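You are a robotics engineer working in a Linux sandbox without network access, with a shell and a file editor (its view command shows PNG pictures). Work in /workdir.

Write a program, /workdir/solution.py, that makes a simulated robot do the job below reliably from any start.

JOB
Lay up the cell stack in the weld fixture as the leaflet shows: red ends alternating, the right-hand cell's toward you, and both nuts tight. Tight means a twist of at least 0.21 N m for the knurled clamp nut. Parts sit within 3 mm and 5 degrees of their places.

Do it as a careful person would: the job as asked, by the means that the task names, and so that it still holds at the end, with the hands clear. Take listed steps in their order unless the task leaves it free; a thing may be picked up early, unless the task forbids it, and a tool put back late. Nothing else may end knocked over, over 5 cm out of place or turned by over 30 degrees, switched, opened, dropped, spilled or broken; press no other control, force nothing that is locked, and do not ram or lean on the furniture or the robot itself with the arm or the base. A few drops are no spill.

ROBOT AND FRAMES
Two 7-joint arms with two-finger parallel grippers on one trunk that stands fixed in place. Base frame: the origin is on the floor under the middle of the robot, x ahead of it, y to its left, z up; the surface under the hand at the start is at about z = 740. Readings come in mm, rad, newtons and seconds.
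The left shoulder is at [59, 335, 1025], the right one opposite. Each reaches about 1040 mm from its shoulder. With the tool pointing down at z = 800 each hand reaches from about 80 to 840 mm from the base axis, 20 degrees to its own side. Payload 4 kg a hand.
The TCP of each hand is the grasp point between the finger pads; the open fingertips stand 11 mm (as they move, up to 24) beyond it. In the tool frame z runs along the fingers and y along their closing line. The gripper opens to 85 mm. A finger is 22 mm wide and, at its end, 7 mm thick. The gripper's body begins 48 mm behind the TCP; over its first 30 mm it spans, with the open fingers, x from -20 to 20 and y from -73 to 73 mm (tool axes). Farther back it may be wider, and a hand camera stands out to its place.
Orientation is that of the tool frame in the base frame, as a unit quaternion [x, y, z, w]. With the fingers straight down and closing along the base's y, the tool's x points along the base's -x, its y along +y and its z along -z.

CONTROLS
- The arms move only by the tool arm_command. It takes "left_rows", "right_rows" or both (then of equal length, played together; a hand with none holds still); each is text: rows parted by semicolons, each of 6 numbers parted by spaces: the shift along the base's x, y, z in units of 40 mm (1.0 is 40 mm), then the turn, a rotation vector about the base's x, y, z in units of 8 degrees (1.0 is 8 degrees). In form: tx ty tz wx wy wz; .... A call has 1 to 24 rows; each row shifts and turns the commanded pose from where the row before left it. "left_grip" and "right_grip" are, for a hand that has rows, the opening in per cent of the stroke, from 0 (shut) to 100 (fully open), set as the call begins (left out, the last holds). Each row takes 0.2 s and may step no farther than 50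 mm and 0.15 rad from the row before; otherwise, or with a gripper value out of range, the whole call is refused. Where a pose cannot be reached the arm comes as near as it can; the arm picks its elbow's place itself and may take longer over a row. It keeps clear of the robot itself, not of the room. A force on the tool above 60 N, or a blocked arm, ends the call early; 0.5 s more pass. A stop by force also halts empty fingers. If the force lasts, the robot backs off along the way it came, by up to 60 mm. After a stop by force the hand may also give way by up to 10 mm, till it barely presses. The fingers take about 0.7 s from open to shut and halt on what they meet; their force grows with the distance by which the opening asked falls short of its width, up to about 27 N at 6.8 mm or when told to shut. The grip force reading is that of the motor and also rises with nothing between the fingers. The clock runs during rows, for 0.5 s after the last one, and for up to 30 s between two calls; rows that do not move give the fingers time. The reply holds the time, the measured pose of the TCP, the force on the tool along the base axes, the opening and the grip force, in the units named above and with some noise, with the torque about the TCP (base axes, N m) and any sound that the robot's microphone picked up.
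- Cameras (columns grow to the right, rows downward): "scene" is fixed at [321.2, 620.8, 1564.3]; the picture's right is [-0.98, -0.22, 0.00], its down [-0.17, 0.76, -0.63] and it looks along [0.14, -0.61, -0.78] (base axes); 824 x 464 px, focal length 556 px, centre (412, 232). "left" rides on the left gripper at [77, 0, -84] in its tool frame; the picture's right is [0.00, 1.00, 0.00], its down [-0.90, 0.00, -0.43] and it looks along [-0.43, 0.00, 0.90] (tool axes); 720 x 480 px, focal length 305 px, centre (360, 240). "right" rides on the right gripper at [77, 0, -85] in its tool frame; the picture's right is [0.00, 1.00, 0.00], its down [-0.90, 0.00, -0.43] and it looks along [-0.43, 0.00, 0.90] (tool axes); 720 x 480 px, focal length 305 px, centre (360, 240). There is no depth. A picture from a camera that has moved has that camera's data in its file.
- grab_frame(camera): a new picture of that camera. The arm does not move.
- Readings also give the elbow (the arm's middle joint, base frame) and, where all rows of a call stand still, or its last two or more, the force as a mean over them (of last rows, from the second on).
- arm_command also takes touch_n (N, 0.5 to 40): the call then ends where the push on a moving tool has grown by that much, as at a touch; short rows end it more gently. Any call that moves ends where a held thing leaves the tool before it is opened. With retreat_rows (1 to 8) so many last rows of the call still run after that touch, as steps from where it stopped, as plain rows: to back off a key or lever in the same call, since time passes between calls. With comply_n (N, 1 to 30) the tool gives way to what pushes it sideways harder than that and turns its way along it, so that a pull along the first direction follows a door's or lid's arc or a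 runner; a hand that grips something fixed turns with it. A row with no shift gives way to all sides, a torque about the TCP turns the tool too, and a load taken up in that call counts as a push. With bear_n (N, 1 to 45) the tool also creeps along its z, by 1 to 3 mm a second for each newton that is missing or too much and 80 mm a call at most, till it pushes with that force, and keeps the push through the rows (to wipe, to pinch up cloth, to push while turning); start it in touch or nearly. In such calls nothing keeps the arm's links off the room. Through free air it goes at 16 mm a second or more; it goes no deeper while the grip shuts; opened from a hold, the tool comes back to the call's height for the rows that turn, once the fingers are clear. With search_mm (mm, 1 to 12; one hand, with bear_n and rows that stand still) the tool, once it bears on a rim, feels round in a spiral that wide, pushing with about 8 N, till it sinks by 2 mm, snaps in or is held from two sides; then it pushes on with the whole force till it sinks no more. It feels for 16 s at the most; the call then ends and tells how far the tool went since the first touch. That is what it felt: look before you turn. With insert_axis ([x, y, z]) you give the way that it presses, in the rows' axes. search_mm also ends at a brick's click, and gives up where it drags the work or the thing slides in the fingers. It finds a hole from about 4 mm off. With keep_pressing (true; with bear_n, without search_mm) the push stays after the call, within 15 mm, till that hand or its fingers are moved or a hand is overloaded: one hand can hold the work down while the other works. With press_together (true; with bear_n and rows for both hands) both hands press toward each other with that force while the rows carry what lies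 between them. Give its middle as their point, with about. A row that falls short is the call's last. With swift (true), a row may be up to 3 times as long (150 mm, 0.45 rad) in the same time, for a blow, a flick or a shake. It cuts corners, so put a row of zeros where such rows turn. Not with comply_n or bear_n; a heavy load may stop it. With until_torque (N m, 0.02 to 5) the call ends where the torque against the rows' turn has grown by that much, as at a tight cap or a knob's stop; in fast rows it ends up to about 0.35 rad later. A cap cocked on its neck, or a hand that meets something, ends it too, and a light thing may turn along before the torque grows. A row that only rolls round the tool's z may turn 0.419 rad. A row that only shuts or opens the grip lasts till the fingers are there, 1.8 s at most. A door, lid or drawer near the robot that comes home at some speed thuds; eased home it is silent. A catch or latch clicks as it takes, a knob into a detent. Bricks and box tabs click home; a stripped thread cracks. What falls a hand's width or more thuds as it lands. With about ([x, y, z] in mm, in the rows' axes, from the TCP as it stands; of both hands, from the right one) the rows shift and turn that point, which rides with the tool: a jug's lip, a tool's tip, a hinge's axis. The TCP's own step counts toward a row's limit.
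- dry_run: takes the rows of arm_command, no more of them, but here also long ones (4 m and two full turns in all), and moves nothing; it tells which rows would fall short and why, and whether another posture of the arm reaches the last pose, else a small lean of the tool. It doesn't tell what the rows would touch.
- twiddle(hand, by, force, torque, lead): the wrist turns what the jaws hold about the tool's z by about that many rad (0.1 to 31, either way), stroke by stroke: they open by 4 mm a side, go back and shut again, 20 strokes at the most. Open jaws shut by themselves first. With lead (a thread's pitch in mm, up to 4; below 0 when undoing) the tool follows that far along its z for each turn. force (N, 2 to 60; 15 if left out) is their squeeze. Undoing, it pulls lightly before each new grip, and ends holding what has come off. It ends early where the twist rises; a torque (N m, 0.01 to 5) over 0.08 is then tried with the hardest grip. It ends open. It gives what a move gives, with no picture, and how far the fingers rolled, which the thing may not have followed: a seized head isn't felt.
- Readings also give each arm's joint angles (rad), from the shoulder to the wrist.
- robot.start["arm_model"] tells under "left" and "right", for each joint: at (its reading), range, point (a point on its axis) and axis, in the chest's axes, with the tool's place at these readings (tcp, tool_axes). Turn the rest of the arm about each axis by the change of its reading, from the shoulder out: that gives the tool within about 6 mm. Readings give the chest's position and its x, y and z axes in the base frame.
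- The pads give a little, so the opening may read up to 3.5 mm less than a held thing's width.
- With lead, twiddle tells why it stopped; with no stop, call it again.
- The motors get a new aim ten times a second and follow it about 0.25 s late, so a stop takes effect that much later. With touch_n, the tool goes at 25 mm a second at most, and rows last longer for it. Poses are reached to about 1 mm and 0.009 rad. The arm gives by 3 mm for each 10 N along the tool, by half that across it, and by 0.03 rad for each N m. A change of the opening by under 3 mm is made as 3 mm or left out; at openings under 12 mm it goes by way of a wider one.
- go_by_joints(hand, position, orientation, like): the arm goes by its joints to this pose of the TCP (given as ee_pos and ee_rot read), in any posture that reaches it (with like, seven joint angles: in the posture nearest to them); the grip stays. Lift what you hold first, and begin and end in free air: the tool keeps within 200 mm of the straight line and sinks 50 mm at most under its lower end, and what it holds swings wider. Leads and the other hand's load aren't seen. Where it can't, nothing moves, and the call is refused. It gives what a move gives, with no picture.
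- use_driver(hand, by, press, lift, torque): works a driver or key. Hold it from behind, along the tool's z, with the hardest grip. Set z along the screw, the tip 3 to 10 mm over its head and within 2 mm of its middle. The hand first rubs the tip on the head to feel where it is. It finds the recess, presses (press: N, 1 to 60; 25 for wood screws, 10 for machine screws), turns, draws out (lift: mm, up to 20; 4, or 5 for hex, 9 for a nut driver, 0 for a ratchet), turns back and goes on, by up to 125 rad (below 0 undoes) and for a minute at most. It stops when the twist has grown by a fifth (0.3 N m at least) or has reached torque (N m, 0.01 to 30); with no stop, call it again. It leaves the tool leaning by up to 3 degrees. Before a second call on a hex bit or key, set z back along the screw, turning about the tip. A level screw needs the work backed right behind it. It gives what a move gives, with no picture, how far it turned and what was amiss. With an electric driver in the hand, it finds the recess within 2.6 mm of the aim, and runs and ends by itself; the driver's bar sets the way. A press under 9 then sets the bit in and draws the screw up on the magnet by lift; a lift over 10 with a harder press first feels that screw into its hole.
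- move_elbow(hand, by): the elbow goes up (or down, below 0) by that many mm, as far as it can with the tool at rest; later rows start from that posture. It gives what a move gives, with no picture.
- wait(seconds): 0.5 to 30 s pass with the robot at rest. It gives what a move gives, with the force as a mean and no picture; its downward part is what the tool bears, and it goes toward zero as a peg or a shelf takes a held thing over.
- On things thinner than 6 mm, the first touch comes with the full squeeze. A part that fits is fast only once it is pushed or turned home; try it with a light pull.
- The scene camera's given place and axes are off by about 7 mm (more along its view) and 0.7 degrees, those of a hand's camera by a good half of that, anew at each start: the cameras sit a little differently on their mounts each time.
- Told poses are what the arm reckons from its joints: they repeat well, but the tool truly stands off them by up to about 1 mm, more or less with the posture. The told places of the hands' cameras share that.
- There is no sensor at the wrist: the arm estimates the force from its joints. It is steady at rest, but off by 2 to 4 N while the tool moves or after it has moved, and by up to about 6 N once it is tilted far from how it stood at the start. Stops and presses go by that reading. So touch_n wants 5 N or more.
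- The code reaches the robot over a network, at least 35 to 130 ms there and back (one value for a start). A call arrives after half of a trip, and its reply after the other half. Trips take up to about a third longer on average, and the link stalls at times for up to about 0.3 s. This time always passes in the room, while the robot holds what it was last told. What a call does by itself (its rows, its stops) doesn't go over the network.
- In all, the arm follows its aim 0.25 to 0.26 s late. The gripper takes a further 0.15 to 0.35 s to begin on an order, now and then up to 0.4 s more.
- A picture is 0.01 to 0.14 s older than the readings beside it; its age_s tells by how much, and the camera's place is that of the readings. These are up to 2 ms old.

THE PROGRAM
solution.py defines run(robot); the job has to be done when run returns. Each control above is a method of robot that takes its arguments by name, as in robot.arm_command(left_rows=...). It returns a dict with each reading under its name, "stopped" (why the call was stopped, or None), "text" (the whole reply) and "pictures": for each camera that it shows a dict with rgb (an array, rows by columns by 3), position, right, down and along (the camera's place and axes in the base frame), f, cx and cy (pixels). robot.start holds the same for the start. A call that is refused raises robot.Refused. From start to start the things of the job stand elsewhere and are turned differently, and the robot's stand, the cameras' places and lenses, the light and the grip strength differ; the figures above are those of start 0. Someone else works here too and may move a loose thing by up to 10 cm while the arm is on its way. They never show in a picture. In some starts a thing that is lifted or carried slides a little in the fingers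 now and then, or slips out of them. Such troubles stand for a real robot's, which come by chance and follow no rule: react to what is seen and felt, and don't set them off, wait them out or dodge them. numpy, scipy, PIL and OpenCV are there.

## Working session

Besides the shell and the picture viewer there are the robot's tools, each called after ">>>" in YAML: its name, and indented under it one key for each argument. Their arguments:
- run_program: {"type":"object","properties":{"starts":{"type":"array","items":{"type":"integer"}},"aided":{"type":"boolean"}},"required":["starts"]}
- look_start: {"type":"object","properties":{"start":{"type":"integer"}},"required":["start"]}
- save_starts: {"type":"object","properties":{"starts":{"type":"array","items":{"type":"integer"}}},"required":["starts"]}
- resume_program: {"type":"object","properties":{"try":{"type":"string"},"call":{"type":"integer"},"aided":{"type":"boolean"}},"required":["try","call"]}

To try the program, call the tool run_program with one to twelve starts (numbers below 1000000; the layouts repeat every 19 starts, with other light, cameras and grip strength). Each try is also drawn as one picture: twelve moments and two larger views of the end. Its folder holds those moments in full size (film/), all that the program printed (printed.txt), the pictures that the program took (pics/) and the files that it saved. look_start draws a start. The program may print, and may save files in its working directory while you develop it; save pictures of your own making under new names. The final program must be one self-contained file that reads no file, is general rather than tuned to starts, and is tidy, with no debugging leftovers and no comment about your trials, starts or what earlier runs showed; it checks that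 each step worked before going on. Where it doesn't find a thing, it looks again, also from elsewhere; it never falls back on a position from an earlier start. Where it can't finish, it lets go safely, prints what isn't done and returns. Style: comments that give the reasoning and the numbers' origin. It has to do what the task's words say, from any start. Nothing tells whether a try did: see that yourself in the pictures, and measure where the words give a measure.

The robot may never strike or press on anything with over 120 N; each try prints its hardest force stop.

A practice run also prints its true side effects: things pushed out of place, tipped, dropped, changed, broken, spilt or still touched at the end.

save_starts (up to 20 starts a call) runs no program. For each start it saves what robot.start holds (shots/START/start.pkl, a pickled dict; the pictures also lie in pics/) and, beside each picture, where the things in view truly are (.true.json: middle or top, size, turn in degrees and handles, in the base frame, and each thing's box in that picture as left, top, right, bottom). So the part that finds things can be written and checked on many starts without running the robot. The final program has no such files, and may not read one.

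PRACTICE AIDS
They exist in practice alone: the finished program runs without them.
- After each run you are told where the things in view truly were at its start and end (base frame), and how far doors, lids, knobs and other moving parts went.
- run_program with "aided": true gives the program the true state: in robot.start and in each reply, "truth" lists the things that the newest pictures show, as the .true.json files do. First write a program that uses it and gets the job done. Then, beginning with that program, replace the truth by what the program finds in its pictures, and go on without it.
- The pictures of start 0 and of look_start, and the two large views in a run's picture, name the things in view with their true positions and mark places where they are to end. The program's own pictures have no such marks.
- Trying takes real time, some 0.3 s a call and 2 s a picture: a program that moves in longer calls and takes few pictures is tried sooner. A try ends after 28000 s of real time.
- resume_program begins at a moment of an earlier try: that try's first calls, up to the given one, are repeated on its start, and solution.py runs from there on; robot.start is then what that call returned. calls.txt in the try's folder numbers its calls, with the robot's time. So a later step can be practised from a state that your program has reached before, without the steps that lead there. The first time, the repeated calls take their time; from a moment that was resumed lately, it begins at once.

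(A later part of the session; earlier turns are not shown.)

```bash
cd /workdir/dev; cat p60*.py p65*.py
```

```text
# ---------------------------------------------------------------- what is where

def settle(views, kind, T, spread, reach, others=(), about=None):
    """Fits a thing's pose to the edges that lie within so many mm of it in some pictures. spread
    tells how far it may shift and turn in the frame `about` (its top, unless given). Gives the
    pose and, for each picture, the share of its visible edges that are met."""
    about = T @ pose((0, 0, kind.height)) if about is None else about
    rest = inv(about) @ T
    pixels = max(3.0, reach * views[-1].f / norm(about[:3, 3] - views[-1].camera[:3, 3]))
    reaches = np.geomspace(pixels, 2, 2 + int(math.log2(pixels / 1.5)))
    x, met = fit(lambda x: [(view, kind, about @ nudge(x) @ rest, others) for view in views], spread, reaches)
    return about @ nudge(x) @ rest, np.array([m.sum() / (len(m) + 5) for m in met])


def calibrate(views, T):
    """From pictures of the fixture at about T, taken from three sides with the fingers open:
    the errors of camera and fingers, the fixture's pose, and how well the edges are met."""
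    pads, unmasked = make_open_pads(), copy.copy(views[0])
    unmasked.open = np.ones_like(unmasked.open)

    def scene(x, with_pads):
        for view in (*views, unmasked):
            view.correct(np.r_[x[:9], 0, 0, 0])
        return ([(view, FIXTURE, T @ nudge(x[9:]), ()) for view in views]
                + [(unmasked, pads, unmasked.tool, ())] * with_pads)

    # The fingers are so near that they only come within reach of the fit in its second part.
    spread = (4, 4, 6, 0.5, 0.5, 0.5, 0.7, 0.7, 0.7, 6, 6, 1, 0.1, 0.1, 3)
    x, _ = fit(lambda x: scene(x, False), spread, (14, 8, 4))
    x, met = fit(lambda x: scene(x, True), spread, (6, 3, 2), x)
    return x[:9], T @ nudge(x[9:]), min(m.sum() / (len(m) + 5) for m in met)


def loose_spread(kind):
    """Tall things may lean in or on a rack; low ones lie flat."""
    if kind.height > 50:
        return 5, 5, 4, 2.5, 1.5, 5
    return 4, 4, 1.5, 0.3, 0.3, 15 if kind.period else 1e-3


def known_spread(kind):
    """Once a thing has been measured from several sides, a single picture may move it along the
    bench but hardly up, nor pitch it."""
    return np.array(loose_spread(kind)) * (1, 1, 0.12, 1, 0.2, 1)


def best_fit(views, kind, starts, others, spread=loose_spread):
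    """The best of the fits of a loose thing from some starting poses, and its score."""
    fits = [settle(views, kind, T, spread(kind), 6, others) for T in starts]
    return max(((T, met.mean()) for T, met in fits), key=lambda one: one[1])


def edge_match(view, kind, T, others=()):
    """The share of a thing's edges that are met, with a short edge counting like a long one."""
    edges = Edges(view, kind, T, 2, others)
    return edges.met(view, T) @ edges.weights / (edges.weights.sum() + 1)


def edges_met(views, kind, T, others):
    """The share of a thing's edge points that are met, over several pictures."""
    met = np.concatenate([Edges(view, kind, T, 2, others).met(view, T) for view in views])
    return met.sum() / (len(met) + 10)


def held_pose(view, kind, T, frame):
    """The pose of a thing between the fingers, which was at T unless it has slid. The pads leave
    it free to shift and to pitch in the x-z plane of `frame`, and a round thing to turn."""
    turn = 3 if kind in LUGS else 0.3
    about = T @ frame
    kept = settle([view], kind, T, (0.7, 0.3, 0.7, 0.2, 0.4, turn), 1.2, (), about)[0]
    fits = [(edge_match(view, kind, kept) + 0.08, kept)]
    for z in (-2, -5, -8):
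        start = about @ pose((0, 0, z))
        slid = settle([view], kind, start @ inv(frame), (0.7, 0.3, 3, 0.2, 1, turn), 3, (), start)[0]
        change = inv(about) @ slid @ frame
        fits.append((edge_match(view, kind, slid) - norm(change[:3, 3]) / 200 - norm(turn_of(change)) / 100 - (change[2, 3] > 0.5), slid))
    log('  held', ['%.2f' % s for s, _ in fits], show(inv(about) @ max(fits[1:], key=lambda one: one[0])[1] @ frame))  # dbg
    return max(fits, key=lambda one: one[0])[1]


def sightings(view, kind, others):
    """Things of a kind in one picture, as (score, pose). True ones score 0.55 to 0.8 where they
    are seen well, look-alikes up to 0.4."""
    # Between two turns that are tried, the farthest patch moves by about 6 mm.
    radius = max(np.abs(points[:, :2]).max() for _, points in kind.patches)
    yaws = np.linspace(0, kind.period, max(1, math.ceil(kind.period * radius / 340)), endpoint=False)
    foot = BENCH_Z + RACK_FLOOR * {SEPARATOR: 1, PLATE: 1, CELL: 0.6}.get(kind, 0)      # a cell may be out of its rack
    found = []
    for _, T in guesses(view, kind, foot, yaws, kind.count + 2):
        # A lug's foot is nearly square, so colours can't tell its turn.
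        turns = (0, 45, 90, 135) if kind in (RED_LUG, BLACK_LUG) else (0,)
        T, edges = best_fit([view], kind, [T @ pose(yaw=turn) for turn in turns], others)
        found.append((edges * colour_at(view, kind, T), T))
    return found


class Thing:
    def __init__(self, kind, T, loose=True):
        self.kind, self.pose, self.loose = kind, T, loose
        self.views = []         # the pictures in which it was found after a fall

    @property
    def fallen(self):
        """Whether it is loose, and neither stands on the mat nor in or on the edge of a rack."""
        return self.loose and bool(tilt_of(self.pose) > 8 or self.pose[2, 3] > BENCH_Z + RACK_FLOOR + 5)

    @property
    def middle(self):
        return carry(self.pose, (0, 0, self.kind.height / 2))

    @property
    def top(self):
        return carry(self.pose, (0, 0, self.kind.height))


class Bench:
    """All that is known to stand on the bench, and where its mat has been seen bare."""

    GRID = np.stack(np.meshgrid(np.arange(150, 1050, 4.0), np.arange(-700, 700, 4.0), [BENCH_Z], indexing='ij'), -1)

    def __init__(self):
        self.things = []
        self.lost = {}          # for each kind, where one was last missed
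        self.snags = []         # tool poses at which the fingers failed to get round a thing
        self.bare = np.zeros(self.GRID.shape[:2], bool)

    def of(self, kind):
        return [thing for thing in self.things if thing.kind is kind]

    def loose(self, kind):
        return [thing for thing in self.of(kind) if thing.loose]

    def forget(self, thing):
        self.things.remove(thing)
        self.lost[thing.kind] = np.r_[thing.middle[:2], BENCH_Z]

    def others(self, but=None):
        return [(thing.kind, thing.pose) for thing in self.things if thing is not but]

    def is_bare(self, points):
        """Which of these points lie over mat that has been seen."""
        index = np.round((points[..., :2] - self.GRID[0, 0, 0, :2]) / 4).astype(int)
        index = np.clip(index, 0, np.array(self.bare.shape) - 1)
        return self.bare[index[..., 0], index[..., 1]]

    def add_rack(self, rack, views):
        """Tries a rack wherever two or more things would stand in its slots."""
        starts = [pose((*thing.pose[:2, 3], BENCH_Z), yaw_of(thing.pose)) @ pose((0, -y, 0))
                  for y, _, kind in rack.slots for thing in self.of(kind)]
        fits = []
        for n, T in enumerate(starts):
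            if sum(norm(other[:3, 3] - T[:3, 3]) < 8 for other in starts[n:]) == 2:
                fits.append(settle(views, rack, T, (3, 2, 1e-3, 1e-3, 1e-3, 1), 4, self.others()))
        log('  rack', [(round(e.sum(), 1), show(inv(self.things[0].pose) @ T)) for T, e in fits])  # dbg
        if fits:
            self.things.append(Thing(rack, max(fits, key=lambda one: one[1].sum())[0], loose=False))

    def add_leaflet(self, fixture):
        """The leaflet stands where its foot best fills the gap in the mat behind the fixture."""
        def points(xs, ys):
            return np.array(list(itertools.product(xs, ys, [0])), float)

        places = carry(fixture, points(range(120, 340, 4), range(-150, 150, 8)))
        inside = points((6, 40), range(-205, 206, 10))
        outside = np.r_[points([-4], range(-205, 206, 10)), points(range(5, 60, 5), (-222, 222))]
        fits = []
        for yaw in np.arange(-20, 20.1, 1.5):
            shares = [self.is_bare(places[:, None] + carry(pose(yaw=yaw), some)).mean(1) for some in (outside, inside)]
            score = shares[0] - shares[1]
            fits.append((score.max(), yaw, score.argmax()))
        _, yaw, best = max(fits)
        self.things.append(Thing(LEAFLET, pose(places[best], yaw), loose=False))

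    def judges(self, view, thing):
        """Whether a picture would have to show a thing well, if it is still there."""
        points = carry(thing.pose, np.concatenate([points for _, points in thing.kind.patches]))
        shown = view.shows(points, 5)
        for shape, T in self.others(thing):
            shown &= ~shape.hides(carry(inv(T), view.camera[:3, 3]), carry(inv(T), points), 1.0)
        return shown.mean() > 0.9 and view.looks_down_on(thing.top, 40)

    def refit(self, views, thing, spread=loose_spread):
        """A tall thing's foot is easily taken for an edge of its rack, so upright is tried too."""
        upright = pose(thing.top - thing.kind.height * Z, yaw_of(thing.pose))
        starts = [thing.pose, upright] if tilt_of(thing.pose) > 1 else [thing.pose]
        return best_fit(views, thing.kind, starts, self.others(thing), spread)

    def check(self, view, thing, sure=True):
        """Measures a thing that is within a few mm of where it was, or else forgets it."""
        T, edges = self.refit([view], thing, known_spread)
        if edges * colour_at(view, thing.kind, T, alone=True) < 0.3:
            log('  FORGET', thing.kind.name, show(thing.pose), edges, colour_at(view, thing.kind, T, True))  # dbg
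            self.forget(thing)
        elif sure or norm(thing.top - carry(T, (0, 0, thing.kind.height))) > 3:
            thing.pose = T

    def seated(self, views, thing, seat, proud):
        """Measures a thing that should be at its seat, but may stand up to so many mm proud of it.
        The job allows 3 mm and 5 degrees; a nut has to be down to within its last turn."""
        kind = thing.kind
        spread = (2, 1.5, 3, 1, 1.5, 3 if kind.period else 1e-3) if kind is not NUT else (0.5, 0.5, 3, 0.3, 0.3, 1e-3)
        fits = [settle(views, kind, shifted(seat, z * Z), spread, 3, self.others(thing))
                for z in np.arange(0, min(proud, 30) + 1, 4)]
        T, edges = max(fits, key=lambda one: one[1].mean())
        miss = inv(seat) @ T
        score = edges.mean() * max(colour_at(view, kind, T, alone=True) for view in views)
        log('  seated', edges, round(score, 2), show(miss), np.array([f[1].mean() for f in fits]))  # dbg
        thing.pose = T
        if score < 0.25:
            self.forget(thing)
            return False
        return norm(miss[:2, 3]) < 2.5 and norm(turn_of(miss)) < 4.5 and miss[2, 3] < (1.2 if kind is NUT else 2.5)

    def missing(self):
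        return [kind for kind in PARTS if len(self.of(kind)) < kind.count]

    def take_in(self, views):
        """Brings the record of the standing things up to date from new pictures."""
        for view in views:
            points = self.GRID[:, :, 0]
            self.bare |= ((view.read(view.colour('bench'), view.project(points)) > 127)
                          & view.looks_down_on(points, 55))
            for thing in [thing for thing in self.things if thing.loose and not thing.fallen and self.judges(view, thing)]:
                self.check(view, thing, sure=False)
        known = len(self.things)
        for kind in self.missing():
            found = [one for view in views for one in sightings(view, kind, self.others())]
            for score, T in sorted(found, key=lambda one: -one[0]):
                if score > 0.48 and len(self.of(kind)) < kind.count and self.has_room(kind, T):
                    self.things.append(Thing(kind, T))
        # One picture leaves depth and lean rather open; several from different sides don't.
        for thing in self.things[known:]:
            some = [view for view in views if view.shows(thing.top) and view.looks_down_on(thing.top, 55)]
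            thing.pose = self.refit(some or views, thing)[0]
            edges = edges_met(some or views, thing.kind, thing.pose, self.others(thing))
            log('  new', thing.kind.name, show(thing.pose), round(edges, 2))  # dbg
            if edges < 0.35 or thing.fallen:
                self.forget(thing)

    def has_room(self, kind, T):
        """A new thing can't be inside a known one, nor be a second sighting of it. The leaflet
        may have given way."""
        top = carry(T, (0, 0, kind.height))
        return (all(norm(thing.top - top) > 20 for thing in self.of(kind))
                and gap(solids([(kind, T)]), solids([one for one in self.others() if one[0] is not LEAFLET])) > -5)


# ---------------------------------------------------------------- finding a thing that has fallen

class Clues:
    """What one picture says about a missing thing. A pixel of one of its colours counts 1 for
    it, but only 0.2 if what is known to be there has that colour too; any other counts -1."""

    def __init__(self, view, colours, bench):
        grid = np.stack(np.meshgrid(*[np.arange(1, n, 3) for n in view.size]), -1)
        eye, rays = view.camera[:3, 3], view.rays(grid.reshape(-1, 2))
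        bare = bench.is_bare(view.on_plane(grid.reshape(-1, 2), BENCH_Z))
        depths = [np.where(bare, 1e4, 2e4), np.where(bare, 2e4, 1e4)]
        depths += [kind.meets(carry(inv(T), eye), rays @ T[:3, :3], 1.5) for kind, T in bench.others()]
        owner, self.depth = (np.float32(one).reshape(grid.shape[:2]).repeat(3, 0).repeat(3, 1)[:view.size[1], :view.size[0]]
                             for one in (np.argmin(depths, 0), np.min(depths, 0)))
        known = np.zeros_like(view.open)
        # Where the mat has not been seen, there may be any dull thing.
        for n, names in enumerate([('bench',), ('grey', 'dark')] + [kind.colours for kind, _ in bench.others()]):
            known = np.where(owner == n, np.max([view.colour(name) for name in names], 0), known)
        self.worth = np.float32([(view.colour(name) / 255 * (2 - 0.8 * known / 255) - 1) * view.open for name in colours])
        # As a picture, the clues show the thing's outline and little else.
        self.view = copy.copy(view)
        self.view.image = cv2.GaussianBlur(np.maximum(self.worth.max(0), 0.2) * 100, (0, 0), 1)[..., None].repeat(3, 2)

    def at(self, points, colours):
        """The worth of points that have the colours of these numbers; 0 where they are hidden."""
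        view = self.view
        seen = points @ np.float32(view.back[:3, :3].T) + np.float32(view.back[:3, 3])
        column, row = ((seen[..., i] / np.maximum(seen[..., 2], 1) * view.f + view.centre[i] + 0.5).astype(np.int32) for i in (0, 1))
        shown = (column > 0) & (column < view.size[0]) & (row > 0) & (row < view.size[1])
        column, row = column * shown, row * shown
        return self.worth[colours, row, column] * (shown & (seen[..., 2] < self.depth[row, column] + 4))


def cover(clues, kind, places, turns, strict):
    """For each pose (of the thing's middle), the worth of the picture area that its skin covers,
    with what speaks against it counted so many times."""
    colours, points, normals = (np.array(part) for part in zip(*kind.skin))
    colours = np.array([kind.colours.index(name) for name in colours])
    skin = np.float32(points - kind.height / 2 * Z) @ np.float32(turns.inv().as_matrix()) + np.float32(places[:, None])
    total = -strict * np.clip((BENCH_Z - skin[..., 2]) / 4, 0, 1).mean(1)
    for one in clues:
        sight, worth = one.view.camera[:3, 3] - places, one.at(skin, colours)
        area = np.maximum(turns.inv().apply(sight) @ normals.T, 0) / np.linalg.norm(sight, axis=1, keepdims=True)
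        total = total + (np.where(worth < 0, strict * worth, worth) * area).mean(1) / len(clues)
    return total


def fallen_guesses(clues, kind, near, radius):
    """Poses of any tilt at which a thing covers the most clues, best first. They are climbed
    toward from many random ones, set where the pictures agree on one of its colours."""
    chance = np.random.default_rng(0)
    places = near + chance.uniform((-radius, -radius, 2), (radius, radius, 130), (int(4 * radius ** 2), 3))
    votes = np.max([sum(one.at(np.float32(places), n) for one in clues) for n in range(len(kind.colours))], 0)
    places = np.tile(places[np.argsort(-votes)[:300]], (20, 1))
    turns = Rotation.random(len(places), chance)
    scores, size = cover(clues, kind, places, turns, 0.5), max(np.abs(point).max() for _, point, _ in kind.skin)
    for count, strict in zip(np.geomspace(400, 20, 30).astype(int), np.geomspace(0.5, 3, 30)):
        # Each pose is replaced by the best of a family of its own, which lie at all sorts of distances.
        family = np.argsort(-scores)[:count, None].repeat(2400 // count, 1)
        steps = np.geomspace(0.25, 0.005, family.size)[chance.permutation(family.size), None]
        steps[::family.shape[1]] = 0
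        places = places[family.ravel()] + chance.normal(0, 0.7 * size, (family.size, 3)) * steps
        turns = Rotation.from_rotvec(chance.normal(0, 1, (family.size, 3)) * steps) * turns[family.ravel()]
        scores = cover(clues, kind, places, turns, strict)
        best = scores.reshape(family.shape).argmax(1) + np.arange(count) * family.shape[1]
        places, turns, scores = places[best], turns[best], scores[best]
    return [nudge([*places[n], *turns[n].as_rotvec(degrees=True)]) @ pose(-kind.height / 2 * Z) for n in np.argsort(-scores)]


def tumbled_fit(views, kind, T, reach, others):
    """Fits a thing that may lie any way. Gives its pose and the share of its edges that are met."""
    middle = T @ pose((0, 0, kind.height / 2))
    turn = reach * (1 if kind.height > 24 else 4)
    T, _ = settle(views, kind, T, (reach, reach, reach, turn, turn, turn if kind.period else 1e-3), reach, others, middle)
    return T, edges_met(views, kind, T, others)


def fallen_sighting(views, kind, bench, near, radius):
    """The likeliest pose of a missing thing that may lie any way, and its score."""
    clues, fits = [Clues(view, kind.colours, bench) for view in views], [(0, np.eye(4))]
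    for start in fallen_guesses(clues, kind, near, radius)[:8]:
        for T in (start, tumbled_fit([one.view for one in clues], kind, start, kind.height / 7, bench.others())[0]):
            T, edges = tumbled_fit(views, kind, T, 3, bench.others())
            middle = carry(T, [(0, 0, kind.height / 2)])
            worth = cover(clues, kind, middle, Rotation.from_matrix(T[None, :3, :3]), 1)[0]
            log('    ', round(edges, 2), round(worth, 2), bench.has_room(kind, T), show(T @ pose((0, 0, kind.height / 2)))) if VERBOSE else 0  # dbg
            if bench.has_room(kind, T) and worth > 0:
                fits.append((edges * worth ** 0.25, T))
    score, T = max(fits, key=lambda one: one[0])
    # Sheets and nuts are the same either way up.
    flip = kind in (*SHEETS, NUT) and T[2, 2] < 0
    return score, T @ pose((0, 0, kind.height), roll=180) if flip else T


def hunches(views, kind, bench):
    """The three spots on the bench over which the pictures agree best on a missing thing's colour."""
    votes = np.zeros((3, *bench.bare.shape), np.float32)
    for view in views:
        clues = Clues(view, kind.colours[:1], bench)
        votes += [clues.at(np.float32(bench.GRID[:, :, 0] + z * Z), 0) for z in (10, 30, 60)]
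    votes = cv2.GaussianBlur(np.maximum(votes.max(0), 0), (0, 0), kind.height / 25)
    for _ in range(3):
        spot = bench.GRID[np.unravel_index(votes.argmax(), votes.shape)][0]
        votes[np.linalg.norm(bench.GRID[:, :, 0] - spot, axis=2) < 120] = 0
        yield spot
```

```bash
cd /workdir/dev; cat p70*.py
```

```text
# ---------------------------------------------------------------- the leaflet's steps

class Place:
    """Where a thing belongs. entry: how far it slides down its guides; thread: how far it is
    screwed down after that."""

    def __init__(self, name, kind, at, entry, yaw=0, thread=0.0):
        self.name, self.kind, self.pose, self.entry, self.thread = name, kind, pose(at, yaw), entry, thread
        self.thing = None

    def seats(self, T):
        """All the poses in which the thing sits right, with the fixture at T."""
        return [T @ self.pose @ pose(yaw=turn) for turn in range(0, 360, self.kind.period or 90)]


CARRIER_Z, TERMINAL_Z, NUT_Z = FLOOR + 91, FLOOR + 94.8, FLOOR + 99.5


def make_steps():
    """The leaflet's steps 2 to 6. The robot stands on the fixture's -x side, so the right-hand
    cell is the one at -y, and its red end is toward the robot at a turn of 180 degrees."""
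    sides = (('left', 1), ('right', -1))
    sheets = [Place('middle separator', SEPARATOR, (0, 0, FLOOR), COMB_TOP - FLOOR)]
    sheets += [Place(side + ' separator', SEPARATOR, (0, a * PITCH, FLOOR), COMB_TOP - FLOOR) for side, a in sides]
    sheets += [Place(side + ' plate', PLATE, (0, a * PLATE_Y, FLOOR), COMB_TOP - FLOOR) for side, a in sides]
    # The cells that have to be turned round go first, while the separators can still give way.
    cells = [Place('cell %d from the right' % (n + 1), CELL, (0, (n - 1.5) * PITCH, FLOOR), PLATE.height, 180 * (1 - n % 2))
             for n in (2, 0, 1, 3)]
    carrier = [Place('carrier', CARRIER, (0, 0, CARRIER_Z), STUD_TOP - CARRIER_Z)]
    nuts = [Place(side + ' nut', NUT, (0, a * STUD_Y, NUT_Z), 3, thread=STUD_TOP - 3 - NUT_Z) for side, a in sides]
    bars = [Place('far %s bridge' % side, BRIDGE, (TERMINAL_X, a * PITCH, TERMINAL_Z), 5) for side, a in sides]
    bars += [Place('near bridge', BRIDGE, (-TERMINAL_X, 0, TERMINAL_Z), 5),
             Place('black lug', BLACK_LUG, (-TERMINAL_X, 1.5 * PITCH, TERMINAL_Z), 5),
             Place('red lug', RED_LUG, (-TERMINAL_X, -1.5 * PITCH, TERMINAL_Z), 5)]
    return sheets, cells, carrier, nuts, bars


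# ---------------------------------------------------------------- ways to hold a thing

PICK_PLAY, PUT_PLAY = 14.0, 8.0


def opening(width, play):
    """Openings under 12 mm are reached by way of a wider one, so none is used."""
    return min(max(14.0, width + play), OPEN)


class Grasp:
    """A way to hold a thing. side is a pose on its surface, with z pointing out of it: the fingers
    close along its y and reach `depth` mm past it. lean tips the wrist toward the camera's side.
    use: 'place' if the thing can go into its place so, 'lift' if it can only be taken elsewhere
    or handed over, 'raise' if it can only be tipped upright."""

    def __init__(self, kind, side, width, depth, lean, cost, use, sink=0.0):
        self.kind, self.side, self.width, self.depth, self.lean = kind, side, width, depth, lean
        self.cost, self.use = cost, use
        self.sink = sink            # how much deeper the fingers feel for what is behind a thin edge
        self.frame = side @ pose((0, 0, -depth / 2))
        # The fingers are 22 mm wide, so with a lean it is their corner that reaches the depth.
        sine, cosine = abs(math.sin(math.radians(lean))), math.cos(math.radians(lean))
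        beyond = max(0, depth / 2 - 11 * sine) / max(cosine, 1e-6)
        aside = math.copysign(max(0, 11 - depth / max(2 * sine, 1e-6)), lean)
        self.pose = self.frame @ pose(pitch=-lean) @ DOWN @ pose((-aside, 0, beyond - fingertip(width)))
        self.out = self.pose[:3, :3].T @ side[:3, 2]        # away from the thing, in the tool frame
        self.way = [pose(self.out * (depth + 8)), np.eye(4)]

    def hooked(self, sign):
        """The same for a thing that only just fits between the fingers: tilted by 10 degrees, one
        finger comes down beside it and pushes it along, while the other is lowered behind it."""
        tip = np.array([0, sign * OPEN / 2, fingertip(OPEN)])
        tilted = pose(tip, roll=10 * sign) @ pose(-tip)
        grasp = copy.copy(self)
        grasp.way = [shifted(tilted, self.out * (self.depth + 8) + 4 * sign * Y), shifted(tilted, 4 * sign * Y),
                     shifted(tilted, -sign * Y), pose(-4 * sign * Y)]
        return grasp


def top_grasps(kind, sides, depths, best_lean, x=0.0, leans=range(-48, 49, 6)):
    """From above. sides: the turn of the fingers, and the thing's width there. A bridge's block
    is held well enough across its corners to be taken out of a tight spot."""
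    return [Grasp(kind, pose((x, 0, kind.height), yaw), width, depth, lean,
                  abs(lean - best_lean) / 12 + (lean / 25) ** 4 + depths.index(depth) + abs(x) / 20 + 3 * askew,
                  'lift' if askew or abs(x) > 35 else 'place')
            for yaw, width in sides for askew in [kind is BRIDGE and yaw % 90 > 0] for depth in depths for lean in leans]


def rim_grasps(kind, width, depth):
    """By its faces, anywhere round the rim of a sheet or a cell."""
    half, leans = kind.boxes[0][1][0], range(-45, 46, 15)
    grasps = [grasp for x in (-60, -32, 32, 60) for grasp in top_grasps(kind, ((0, width), (180, width)), (depth,), 0, x, leans)]
    sides = [(pose((x, 0, 0), roll=180), x) for x in (-60, -32, 0, 32, 60)]
    sides += [(pose((a * half, 0, kind.height / 2 + z), pitch=90 * a), half) for a in (-1, 1) for z in (-24, 0, 24)]
    return grasps + [Grasp(kind, side @ pose(yaw=yaw), width, depth, lean, abs(x) / 20 + (lean / 40) ** 2, 'lift')
                     for side, x in sides for yaw in (0, 180) for lean in leans]


def edge_grasps(kind, width, thickness):
    """Across a sheet that lies on its face, with the fingertips 1.5 mm short of what it lies on,
    or, where it lies hollow, past it."""
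    grasps = []
    for a, x, yaw, lean in itertools.product((-1, 1), range(-48, 49, 16), (0, 180), range(-30, 31, 10)):
        side = pose((x, a * thickness / 2, kind.height / 2), roll=-90 * a) @ pose(yaw=yaw)
        cost = 2 + abs(x) / 25
        grasps.append(Grasp(kind, side, width, thickness - 1.5, lean, cost + abs(lean) / 4, 'lift', 6 * (thickness < 5)))
        grasps += [Grasp(kind, side, width, thickness + abs(lean) / 3, lean, cost + abs(lean) / 20, 'lift')] * (lean != 0)
    return grasps if width < OPEN - 4 else [grasp.hooked(sign) for grasp in grasps for sign in (-1, 1)]


def terminal_grasps():
    """A lying cell is too wide for the hand, but a terminal stands out by 3 mm, which is enough to
    raise it by. The more the tool leans, the more of the pads' side edges bears on it."""
    return [Grasp(CELL, pose((a * TERMINAL_X, 0, 94.2), yaw) @ pose((math.copysign(7, lean), 0, 0)), 20, 2.2, lean,
                  (90 - abs(lean)) / 15, 'raise', 2.5)
            for a in (-1, 1) for yaw in (90, 270) for lean in (-88, -75, -60, -45, 45, 60, 75, 88)]


ROUND = range(0, 360, 30)
GRASPS = {SEPARATOR: top_grasps(SEPARATOR, ((0, 3), (180, 3)), (22,), 18),
          PLATE: top_grasps(PLATE, ((0, 8), (180, 8)), (19.5, 11.5), 18),
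          CELL: top_grasps(CELL, ((0, 26), (180, 26)), (14,), 12),
          CARRIER: top_grasps(CARRIER, ((90, 22), (270, 22)), (14,), 0),
          NUT: top_grasps(NUT, [(yaw, 30) for yaw in ROUND], (11.5,), 0),
          BRIDGE: top_grasps(BRIDGE, [(yaw, norm(np.abs(pose(yaw=yaw)[:2, 1]) @ (24, 16))) for yaw in ROUND], (12.5,), 0),
          RED_LUG: top_grasps(RED_LUG, [(yaw, 15.5) for yaw in ROUND], (14.7,), 0),
          BLACK_LUG: top_grasps(BLACK_LUG, [(yaw, 15.5) for yaw in ROUND], (14.7,), 0)}
# Further ones for things that have fallen.
RESCUES = {SEPARATOR: rim_grasps(SEPARATOR, 3, 18) + edge_grasps(SEPARATOR, 80, 3),
           PLATE: rim_grasps(PLATE, 8, 18) + edge_grasps(PLATE, 84, 8),
           CELL: rim_grasps(CELL, 26, 26) + terminal_grasps(),
           BRIDGE: [Grasp(BRIDGE, pose(yaw=yaw, roll=180), 52, 12, lean, 0, 'lift') for yaw in (0, 180) for lean in range(-48, 49, 12)]}


def strain(hand, T, kind):
    """A cost for coming near the end of the arm's reach or of its last joint's range."""
    slack = hand.slack(T, kind.mass)
    turn = hand.turn_left(T) if slack >= 0 else -90
    if turn < -10:
        return math.inf
    return max(0, 2 - slack / 20) + max(0, 2 - turn / 8) + abs(hand.numbers(T)[5]) / 600


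def clearance(poses, widths, obstacles):
    """The least room that the gripper has at these poses and openings; none if it is in the bench."""
    boxes = solids([(make_gripper(width), T) for T in poses for width in widths])
    return gap(boxes, obstacles, 10.0) if bounds(boxes)[0][:, 2].min() > BENCH_Z - 1 else 0


def crowding(room):
    return math.inf if room < 1.0 else max(0, 8 - room) / 3


def pick_pose(hand, grasp, T):
    """A far thing may be taken a little askew; the fingers square it up as they shut."""
    return hand.in_reach(T @ grasp.pose, carry(T, grasp.frame[:3, 3]), grasp.kind.mass, 8)


def pick_costs(hands, bench, thing, obstacles):
    """What it costs to take up a thing, for each hand and grasp that can."""
    kind, T, costs = thing.kind, thing.pose, {}
    for hand, grasp in itertools.product(hands, GRASPS[kind] + RESCUES.get(kind, []) * thing.fallen):
        tool = T @ grasp.pose
        if tool[2, 2] > 0.1 or hand.slack(tool, kind.mass) < -45:
            continue
        tool = pick_pose(hand, grasp, T)
        cost = grasp.cost + strain(hand, tool, kind) + norm(turn_of(inv(tool) @ T @ grasp.pose))
        cost += sum(5 for snag in bench.snags if norm(snag[:3, 3] - tool[:3, 3]) < 15 and abs(snag[:3, 1] @ tool[:3, 1]) > 0.8)
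        widths = grasp.width, opening(grasp.width, PICK_PLAY)
        room = clearance([tool], widths, obstacles) if cost < math.inf else 0
        if thing.fallen and room >= 1:
            way = [tool @ step for step in grasp.way]
            above = [shifted(way[0], z * Z) for z in range(0, 140, 20)]
            room = min(room, clearance(way + above, widths[1:], obstacles), 4 * clearance(above, widths[1:], solids([(kind, T)])))
            cost += 4 * (1 + tool[2, 2]) ** 2
        if room >= 1:
            costs[hand, grasp] = cost + crowding(room)
    return costs


def put_costs(holds, T, entry, obstacles, short=0.0):
    """The same for setting a thing down at T, or letting it go so many mm short of that."""
    costs = {}
    for hand, grasp in holds:
        tool = T @ grasp.pose
        cost = strain(hand, shifted(tool, (entry + 15) * Z), grasp.kind) if tool[2, 2] < -0.4 else math.inf
        if cost < math.inf:
            cost += crowding(clearance([shifted(tool, short * Z)], (grasp.width, opening(grasp.width, PUT_PLAY)), obstacles))
        if cost < math.inf:
            costs[hand, grasp] = cost
    return costs


def place_costs(holds, place, fixture, obstacles):
    """For each hand and grasp: (the cost of filling a place, the thing's pose there)."""
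    # A nut is spun down about the tool's axis, and the wrist needs room to turn.
    holds = [(hand, grasp) for hand, grasp in holds if grasp.use == 'place' and not (place.kind is NUT and grasp.lean)]
    ways = {}
    for T in place.seats(shifted(fixture, place.thread * Z)):
        for (hand, grasp), cost in put_costs(holds, T, place.entry, obstacles, 20 * (place.kind is CELL)).items():
            if place.kind is NUT:
                cost += (170 - hand.turn_left(T @ grasp.pose)) / 40
            ways.setdefault((hand, grasp), []).append((cost, T))
    return ways


# ---------------------------------------------------------------- ways to move a thing

class Move:
    """A hand takes a thing from its origin to a goal: its place, a free spot, or, with relay,
    the other hand, which then takes it to its place."""

    def __init__(self, cost, hand, grasp, thing, goal, place=None, relay=False):
        self.cost, self.hand, self.grasp, self.thing = cost, hand, grasp, thing
        self.origin, self.goal, self.place, self.relay = thing.pose, goal, place, relay


AWKWARD = 7.0       # an easy move costs 0 to 3


class Planner:
    """The moves that there are for one thing, as the bench stands."""

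    def __init__(self, hands, bench, thing):
        self.hands, self.bench, self.thing, self.kind = hands, bench, thing, thing.kind
        self.fixture = bench.of(FIXTURE)[0].pose
        self.obstacles = solids(bench.others(thing))
        self.picks = pick_costs(hands, bench, thing, self.obstacles) if thing.loose else {}
        self.lifts = {hold: cost for hold, cost in self.picks.items() if hold[1].use != 'raise'}

    def direct(self, place):
        """To its place in one go, with no more turning on the way than is needed."""
        return [Move(self.picks[hand, grasp] + cost + abs(turn) / 150, hand, grasp, self.thing, T, place)
                for (hand, grasp), ways in place_costs(self.picks, place, self.fixture, self.obstacles).items()
                for cost, T in ways for turn in [hand.numbers(T @ grasp.pose)[5] - hand.numbers(self.thing.pose @ grasp.pose)[5]]]

    def free_spots(self, rest):
        """Poses on bare mat with room round them, those nearest to the fixture's front first."""
        low, high = bounds(solids([(self.kind, rest)]))
        low, high = low.min(0) - 12, high.max(0) + 12
        foot = np.array(list(itertools.product(np.arange(low[0], high[0] + 4, 5), np.arange(low[1], high[1] + 4, 5), [0])))
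        places = carry(self.fixture, list(itertools.product(range(-300, 61, 20), range(-400, 501, 20), [0])))
        places = places[np.argsort(np.linalg.norm(places - carry(self.fixture, (-190, 0, 0)), axis=1))]
        yaws = range(0, 360 if self.thing.fallen else self.kind.period or 90, 90)
        bare = np.array([self.bench.is_bare(places[:, None] + carry(pose(yaw=yaw), foot)).all(1) for yaw in yaws])
        for i, j in zip(*np.nonzero(bare.T)):
            T = pose(places[i], yaws[j]) @ rest
            if gap(solids([(self.kind, T)]), self.obstacles) > 20:
                yield T

    def staging(self, place):
        """Upright onto a free spot, from which it can go to its place. Sheets don't stand by themselves."""
        finals = place_costs(list(itertools.product(self.hands, GRASPS[self.kind])), place, self.fixture, self.obstacles)
        moves, spots = [], 0
        for T in itertools.islice(self.free_spots(np.eye(4)), 200 * bool(self.lifts and finals and self.kind not in SHEETS)):
            puts = put_costs(self.lifts, T, 0, self.obstacles)
            again = pick_costs(self.hands, self.bench, Thing(self.kind, T), self.obstacles) if puts else {}
            rest = min((again[hold] + cost for hold in again for cost, _ in finals.get(hold, ())), default=None)
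            if rest is not None:
                moves += [Move(self.picks[hold] + cost + rest, *hold, self.thing, T) for hold, cost in puts.items()]
                spots += 1
                if spots == 12:
                    break
        return moves

    def rolling(self):
        """A bridge that lies on its back is first laid on its side."""
        rests = [pose((0, 0, 12), pitch=a * 90) for a in (-1, 1)] * (self.kind is BRIDGE and tilt_of(self.thing.pose) > 110)
        return [Move(self.picks[hold] + cost, *hold, self.thing, T) for rest in rests
                for T in itertools.islice(self.free_spots(rest), 12) for hold, cost in put_costs(self.lifts, T, 0, self.obstacles).items()]

    def raising(self):
        """A lying cell is tipped up about the lower edge of its foot."""
        moves = []
        for (hand, grasp), cost in self.picks.items():
            arc = rising(self.thing.pose) if grasp.use == 'raise' else ()
            if arc and gap(solids([(CELL, T) for T in arc[3:]]), self.obstacles) > -2:
                tools = [T @ grasp.pose for T in arc] + [arc[-1] @ grasp.pose @ pose((0, 0, -40))]
                cost += max(strain(hand, T, CELL) for T in tools) + crowding(clearance(tools, (34,), self.obstacles))
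                moves += [Move(cost + 3, hand, grasp, self.thing, arc[-1])] * (cost < math.inf)
        return moves

    def takings(self, taker, place):
        """The second halves of a hand-over: the best few moves with each of the three grips along the top."""
        grasps = [grasp for grasp in GRASPS[self.kind] + RESCUES[self.kind] if grasp.lean in (-30, -15, 0, 12, 15, 24, 30)]
        moves = [Move(cost + grasp.cost, taker, grasp, self.thing, T, place) for (_, grasp), ways
                 in place_costs([(taker, grasp) for grasp in grasps], place, self.fixture, self.obstacles).items()
                 for cost, T in [min(ways, key=lambda way: way[0])]]
        return sorted(moves, key=lambda move: move.cost)

    def meetings(self, giver, hold, width, takings):
        """(cost, the thing's pose, taking) for handing it over above the fixture. Both tools lean
        alike, each with its wrist on its own side."""
        found, grip = [], solids([(make_gripper(w), hold @ pose((0, 0, -z))) for w, z in ((width, 0), (OPEN, 0), (OPEN, 40))])
        for taking in takings:
            grasp = taking.grasp
            room = gap(solids([(make_gripper(grasp.width + 20), grasp.pose @ pose((0, 0, -z))) for z in (0, 30)]), grip, 15)
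            a, b = hold[:3, 2], grasp.pose[:3, 2]
            if room < 4 or a @ b > 0.7:
                continue
            left, up = unit(b - a) * giver.sign, -unit(a + b + 1e-3 * np.cross(a, X))
            up = unit(up - left * (up @ left))
            level = np.eye(4)
            level[:3, :3] = np.cross(left, up), left, up
            for yaw, pitch in itertools.product((0, -25, 25), (0, -20, -40)):
                T = pose((self.fixture[0, 3] - 30, 0, CLEAR_Z + 90), yaw, pitch) @ level @ pose(-self.kind.height / 2 * Z)
                cost = strain(giver, T @ hold, self.kind) + strain(taking.hand, T @ grasp.pose, self.kind)
                if cost < math.inf:
                    found.append((cost + taking.cost + (15 - room) / 5 + (abs(yaw) + abs(pitch + 20)) / 40, T, taking))
        return sorted(found, key=lambda one: one[0])

    def relays(self, place):
        """To the other hand, which can take it as it has to be held for its place."""
        moves = []
        for giver, taker in (self.hands, self.hands[::-1]) if self.kind in (*SHEETS, CELL) else ():
            grasps = sorted((grasp for hand, grasp in self.lifts if hand is giver), key=lambda grasp: self.picks[giver, grasp])
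            takings = self.takings(taker, place) if grasps else []
            for grasp in grasps[:12]:
                moves += [Move(self.picks[giver, grasp] + cost + 2, giver, grasp, self.thing, T, place, relay=True)
                          for cost, T, _ in self.meetings(giver, grasp.pose, grasp.width, takings)[:1]]
        return moves

    def slot(self, hand, grasp):
        """The pose in a free slot of its rack that is easiest to reach, if there is one."""
        slots = [thing.pose @ pose((0, y, RACK_FLOOR), yaw) for thing in self.bench.things if thing.kind in RACKS
                 for y, _, kind in thing.kind.slots if kind is self.kind for yaw in (0, 180)]
        costs = [(cost, T) for T in slots if gap(solids([(self.kind, T)]), self.obstacles) > -1
                 for cost in put_costs([(hand, grasp)], T, 30, self.obstacles).values()]
        return min(costs, key=lambda one: one[0], default=(0, None))[1]

    def way_out(self, grasp):
        """A first step, straight up or toward the hand, after which the thing can rise freely."""
        T = self.thing.pose
        steps = [40 * unit(Z + share * (T @ grasp.side)[:3, 2]) for share in (0, 0.5, 2)]
        return max(steps, key=lambda step: min(-1, gap(solids([(self.kind, shifted(T, by)) for by in (
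            step / 4, step / 2, step, step + 30 * Z, step + 60 * Z)]), self.obstacles)))


def rising(T):
    """The poses of a lying cell as it is tipped upright, or none if its foot's edge isn't level."""
    edge = min(carry(T, [(0, y, 0) for y in (-13, 13)]), key=lambda point: point[2])
    if abs(T[2, 0]) > 0.1 or not 30 < tilt_of(T) < 100:
        return []
    turn = unit(np.cross(T[:3, 2], Z)) * tilt_of(T)
    return [nudge([*edge, *turn * share]) @ shifted(T, -edge) for share in np.linspace(0, 1, 16)]


def hemmed_in(hands, bench, fixture, places):
    """The low things that will be much harder to get at once the stack stands beside them."""
    stack = [(place.kind, place.seats(fixture)[0]) for place in places if place.kind in (PLATE, CELL, CARRIER)]
    for thing in [thing for kind in (NUT, *BUSBARS) for thing in bench.loose(kind)]:
        now = bench.others(thing)
        later = stack + [(kind, T) for kind, T in now if kind not in (*SHEETS, CELL, CARRIER)]
        costs = [min(pick_costs(hands, bench, thing, solids(some)).values(), default=99) for some in (now, later)]
        log("  hemmed?", thing.kind.name, costs) if costs[1] > 4 else 0  # dbg
        if costs[1] > costs[0] + 2.5:
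            yield thing
```

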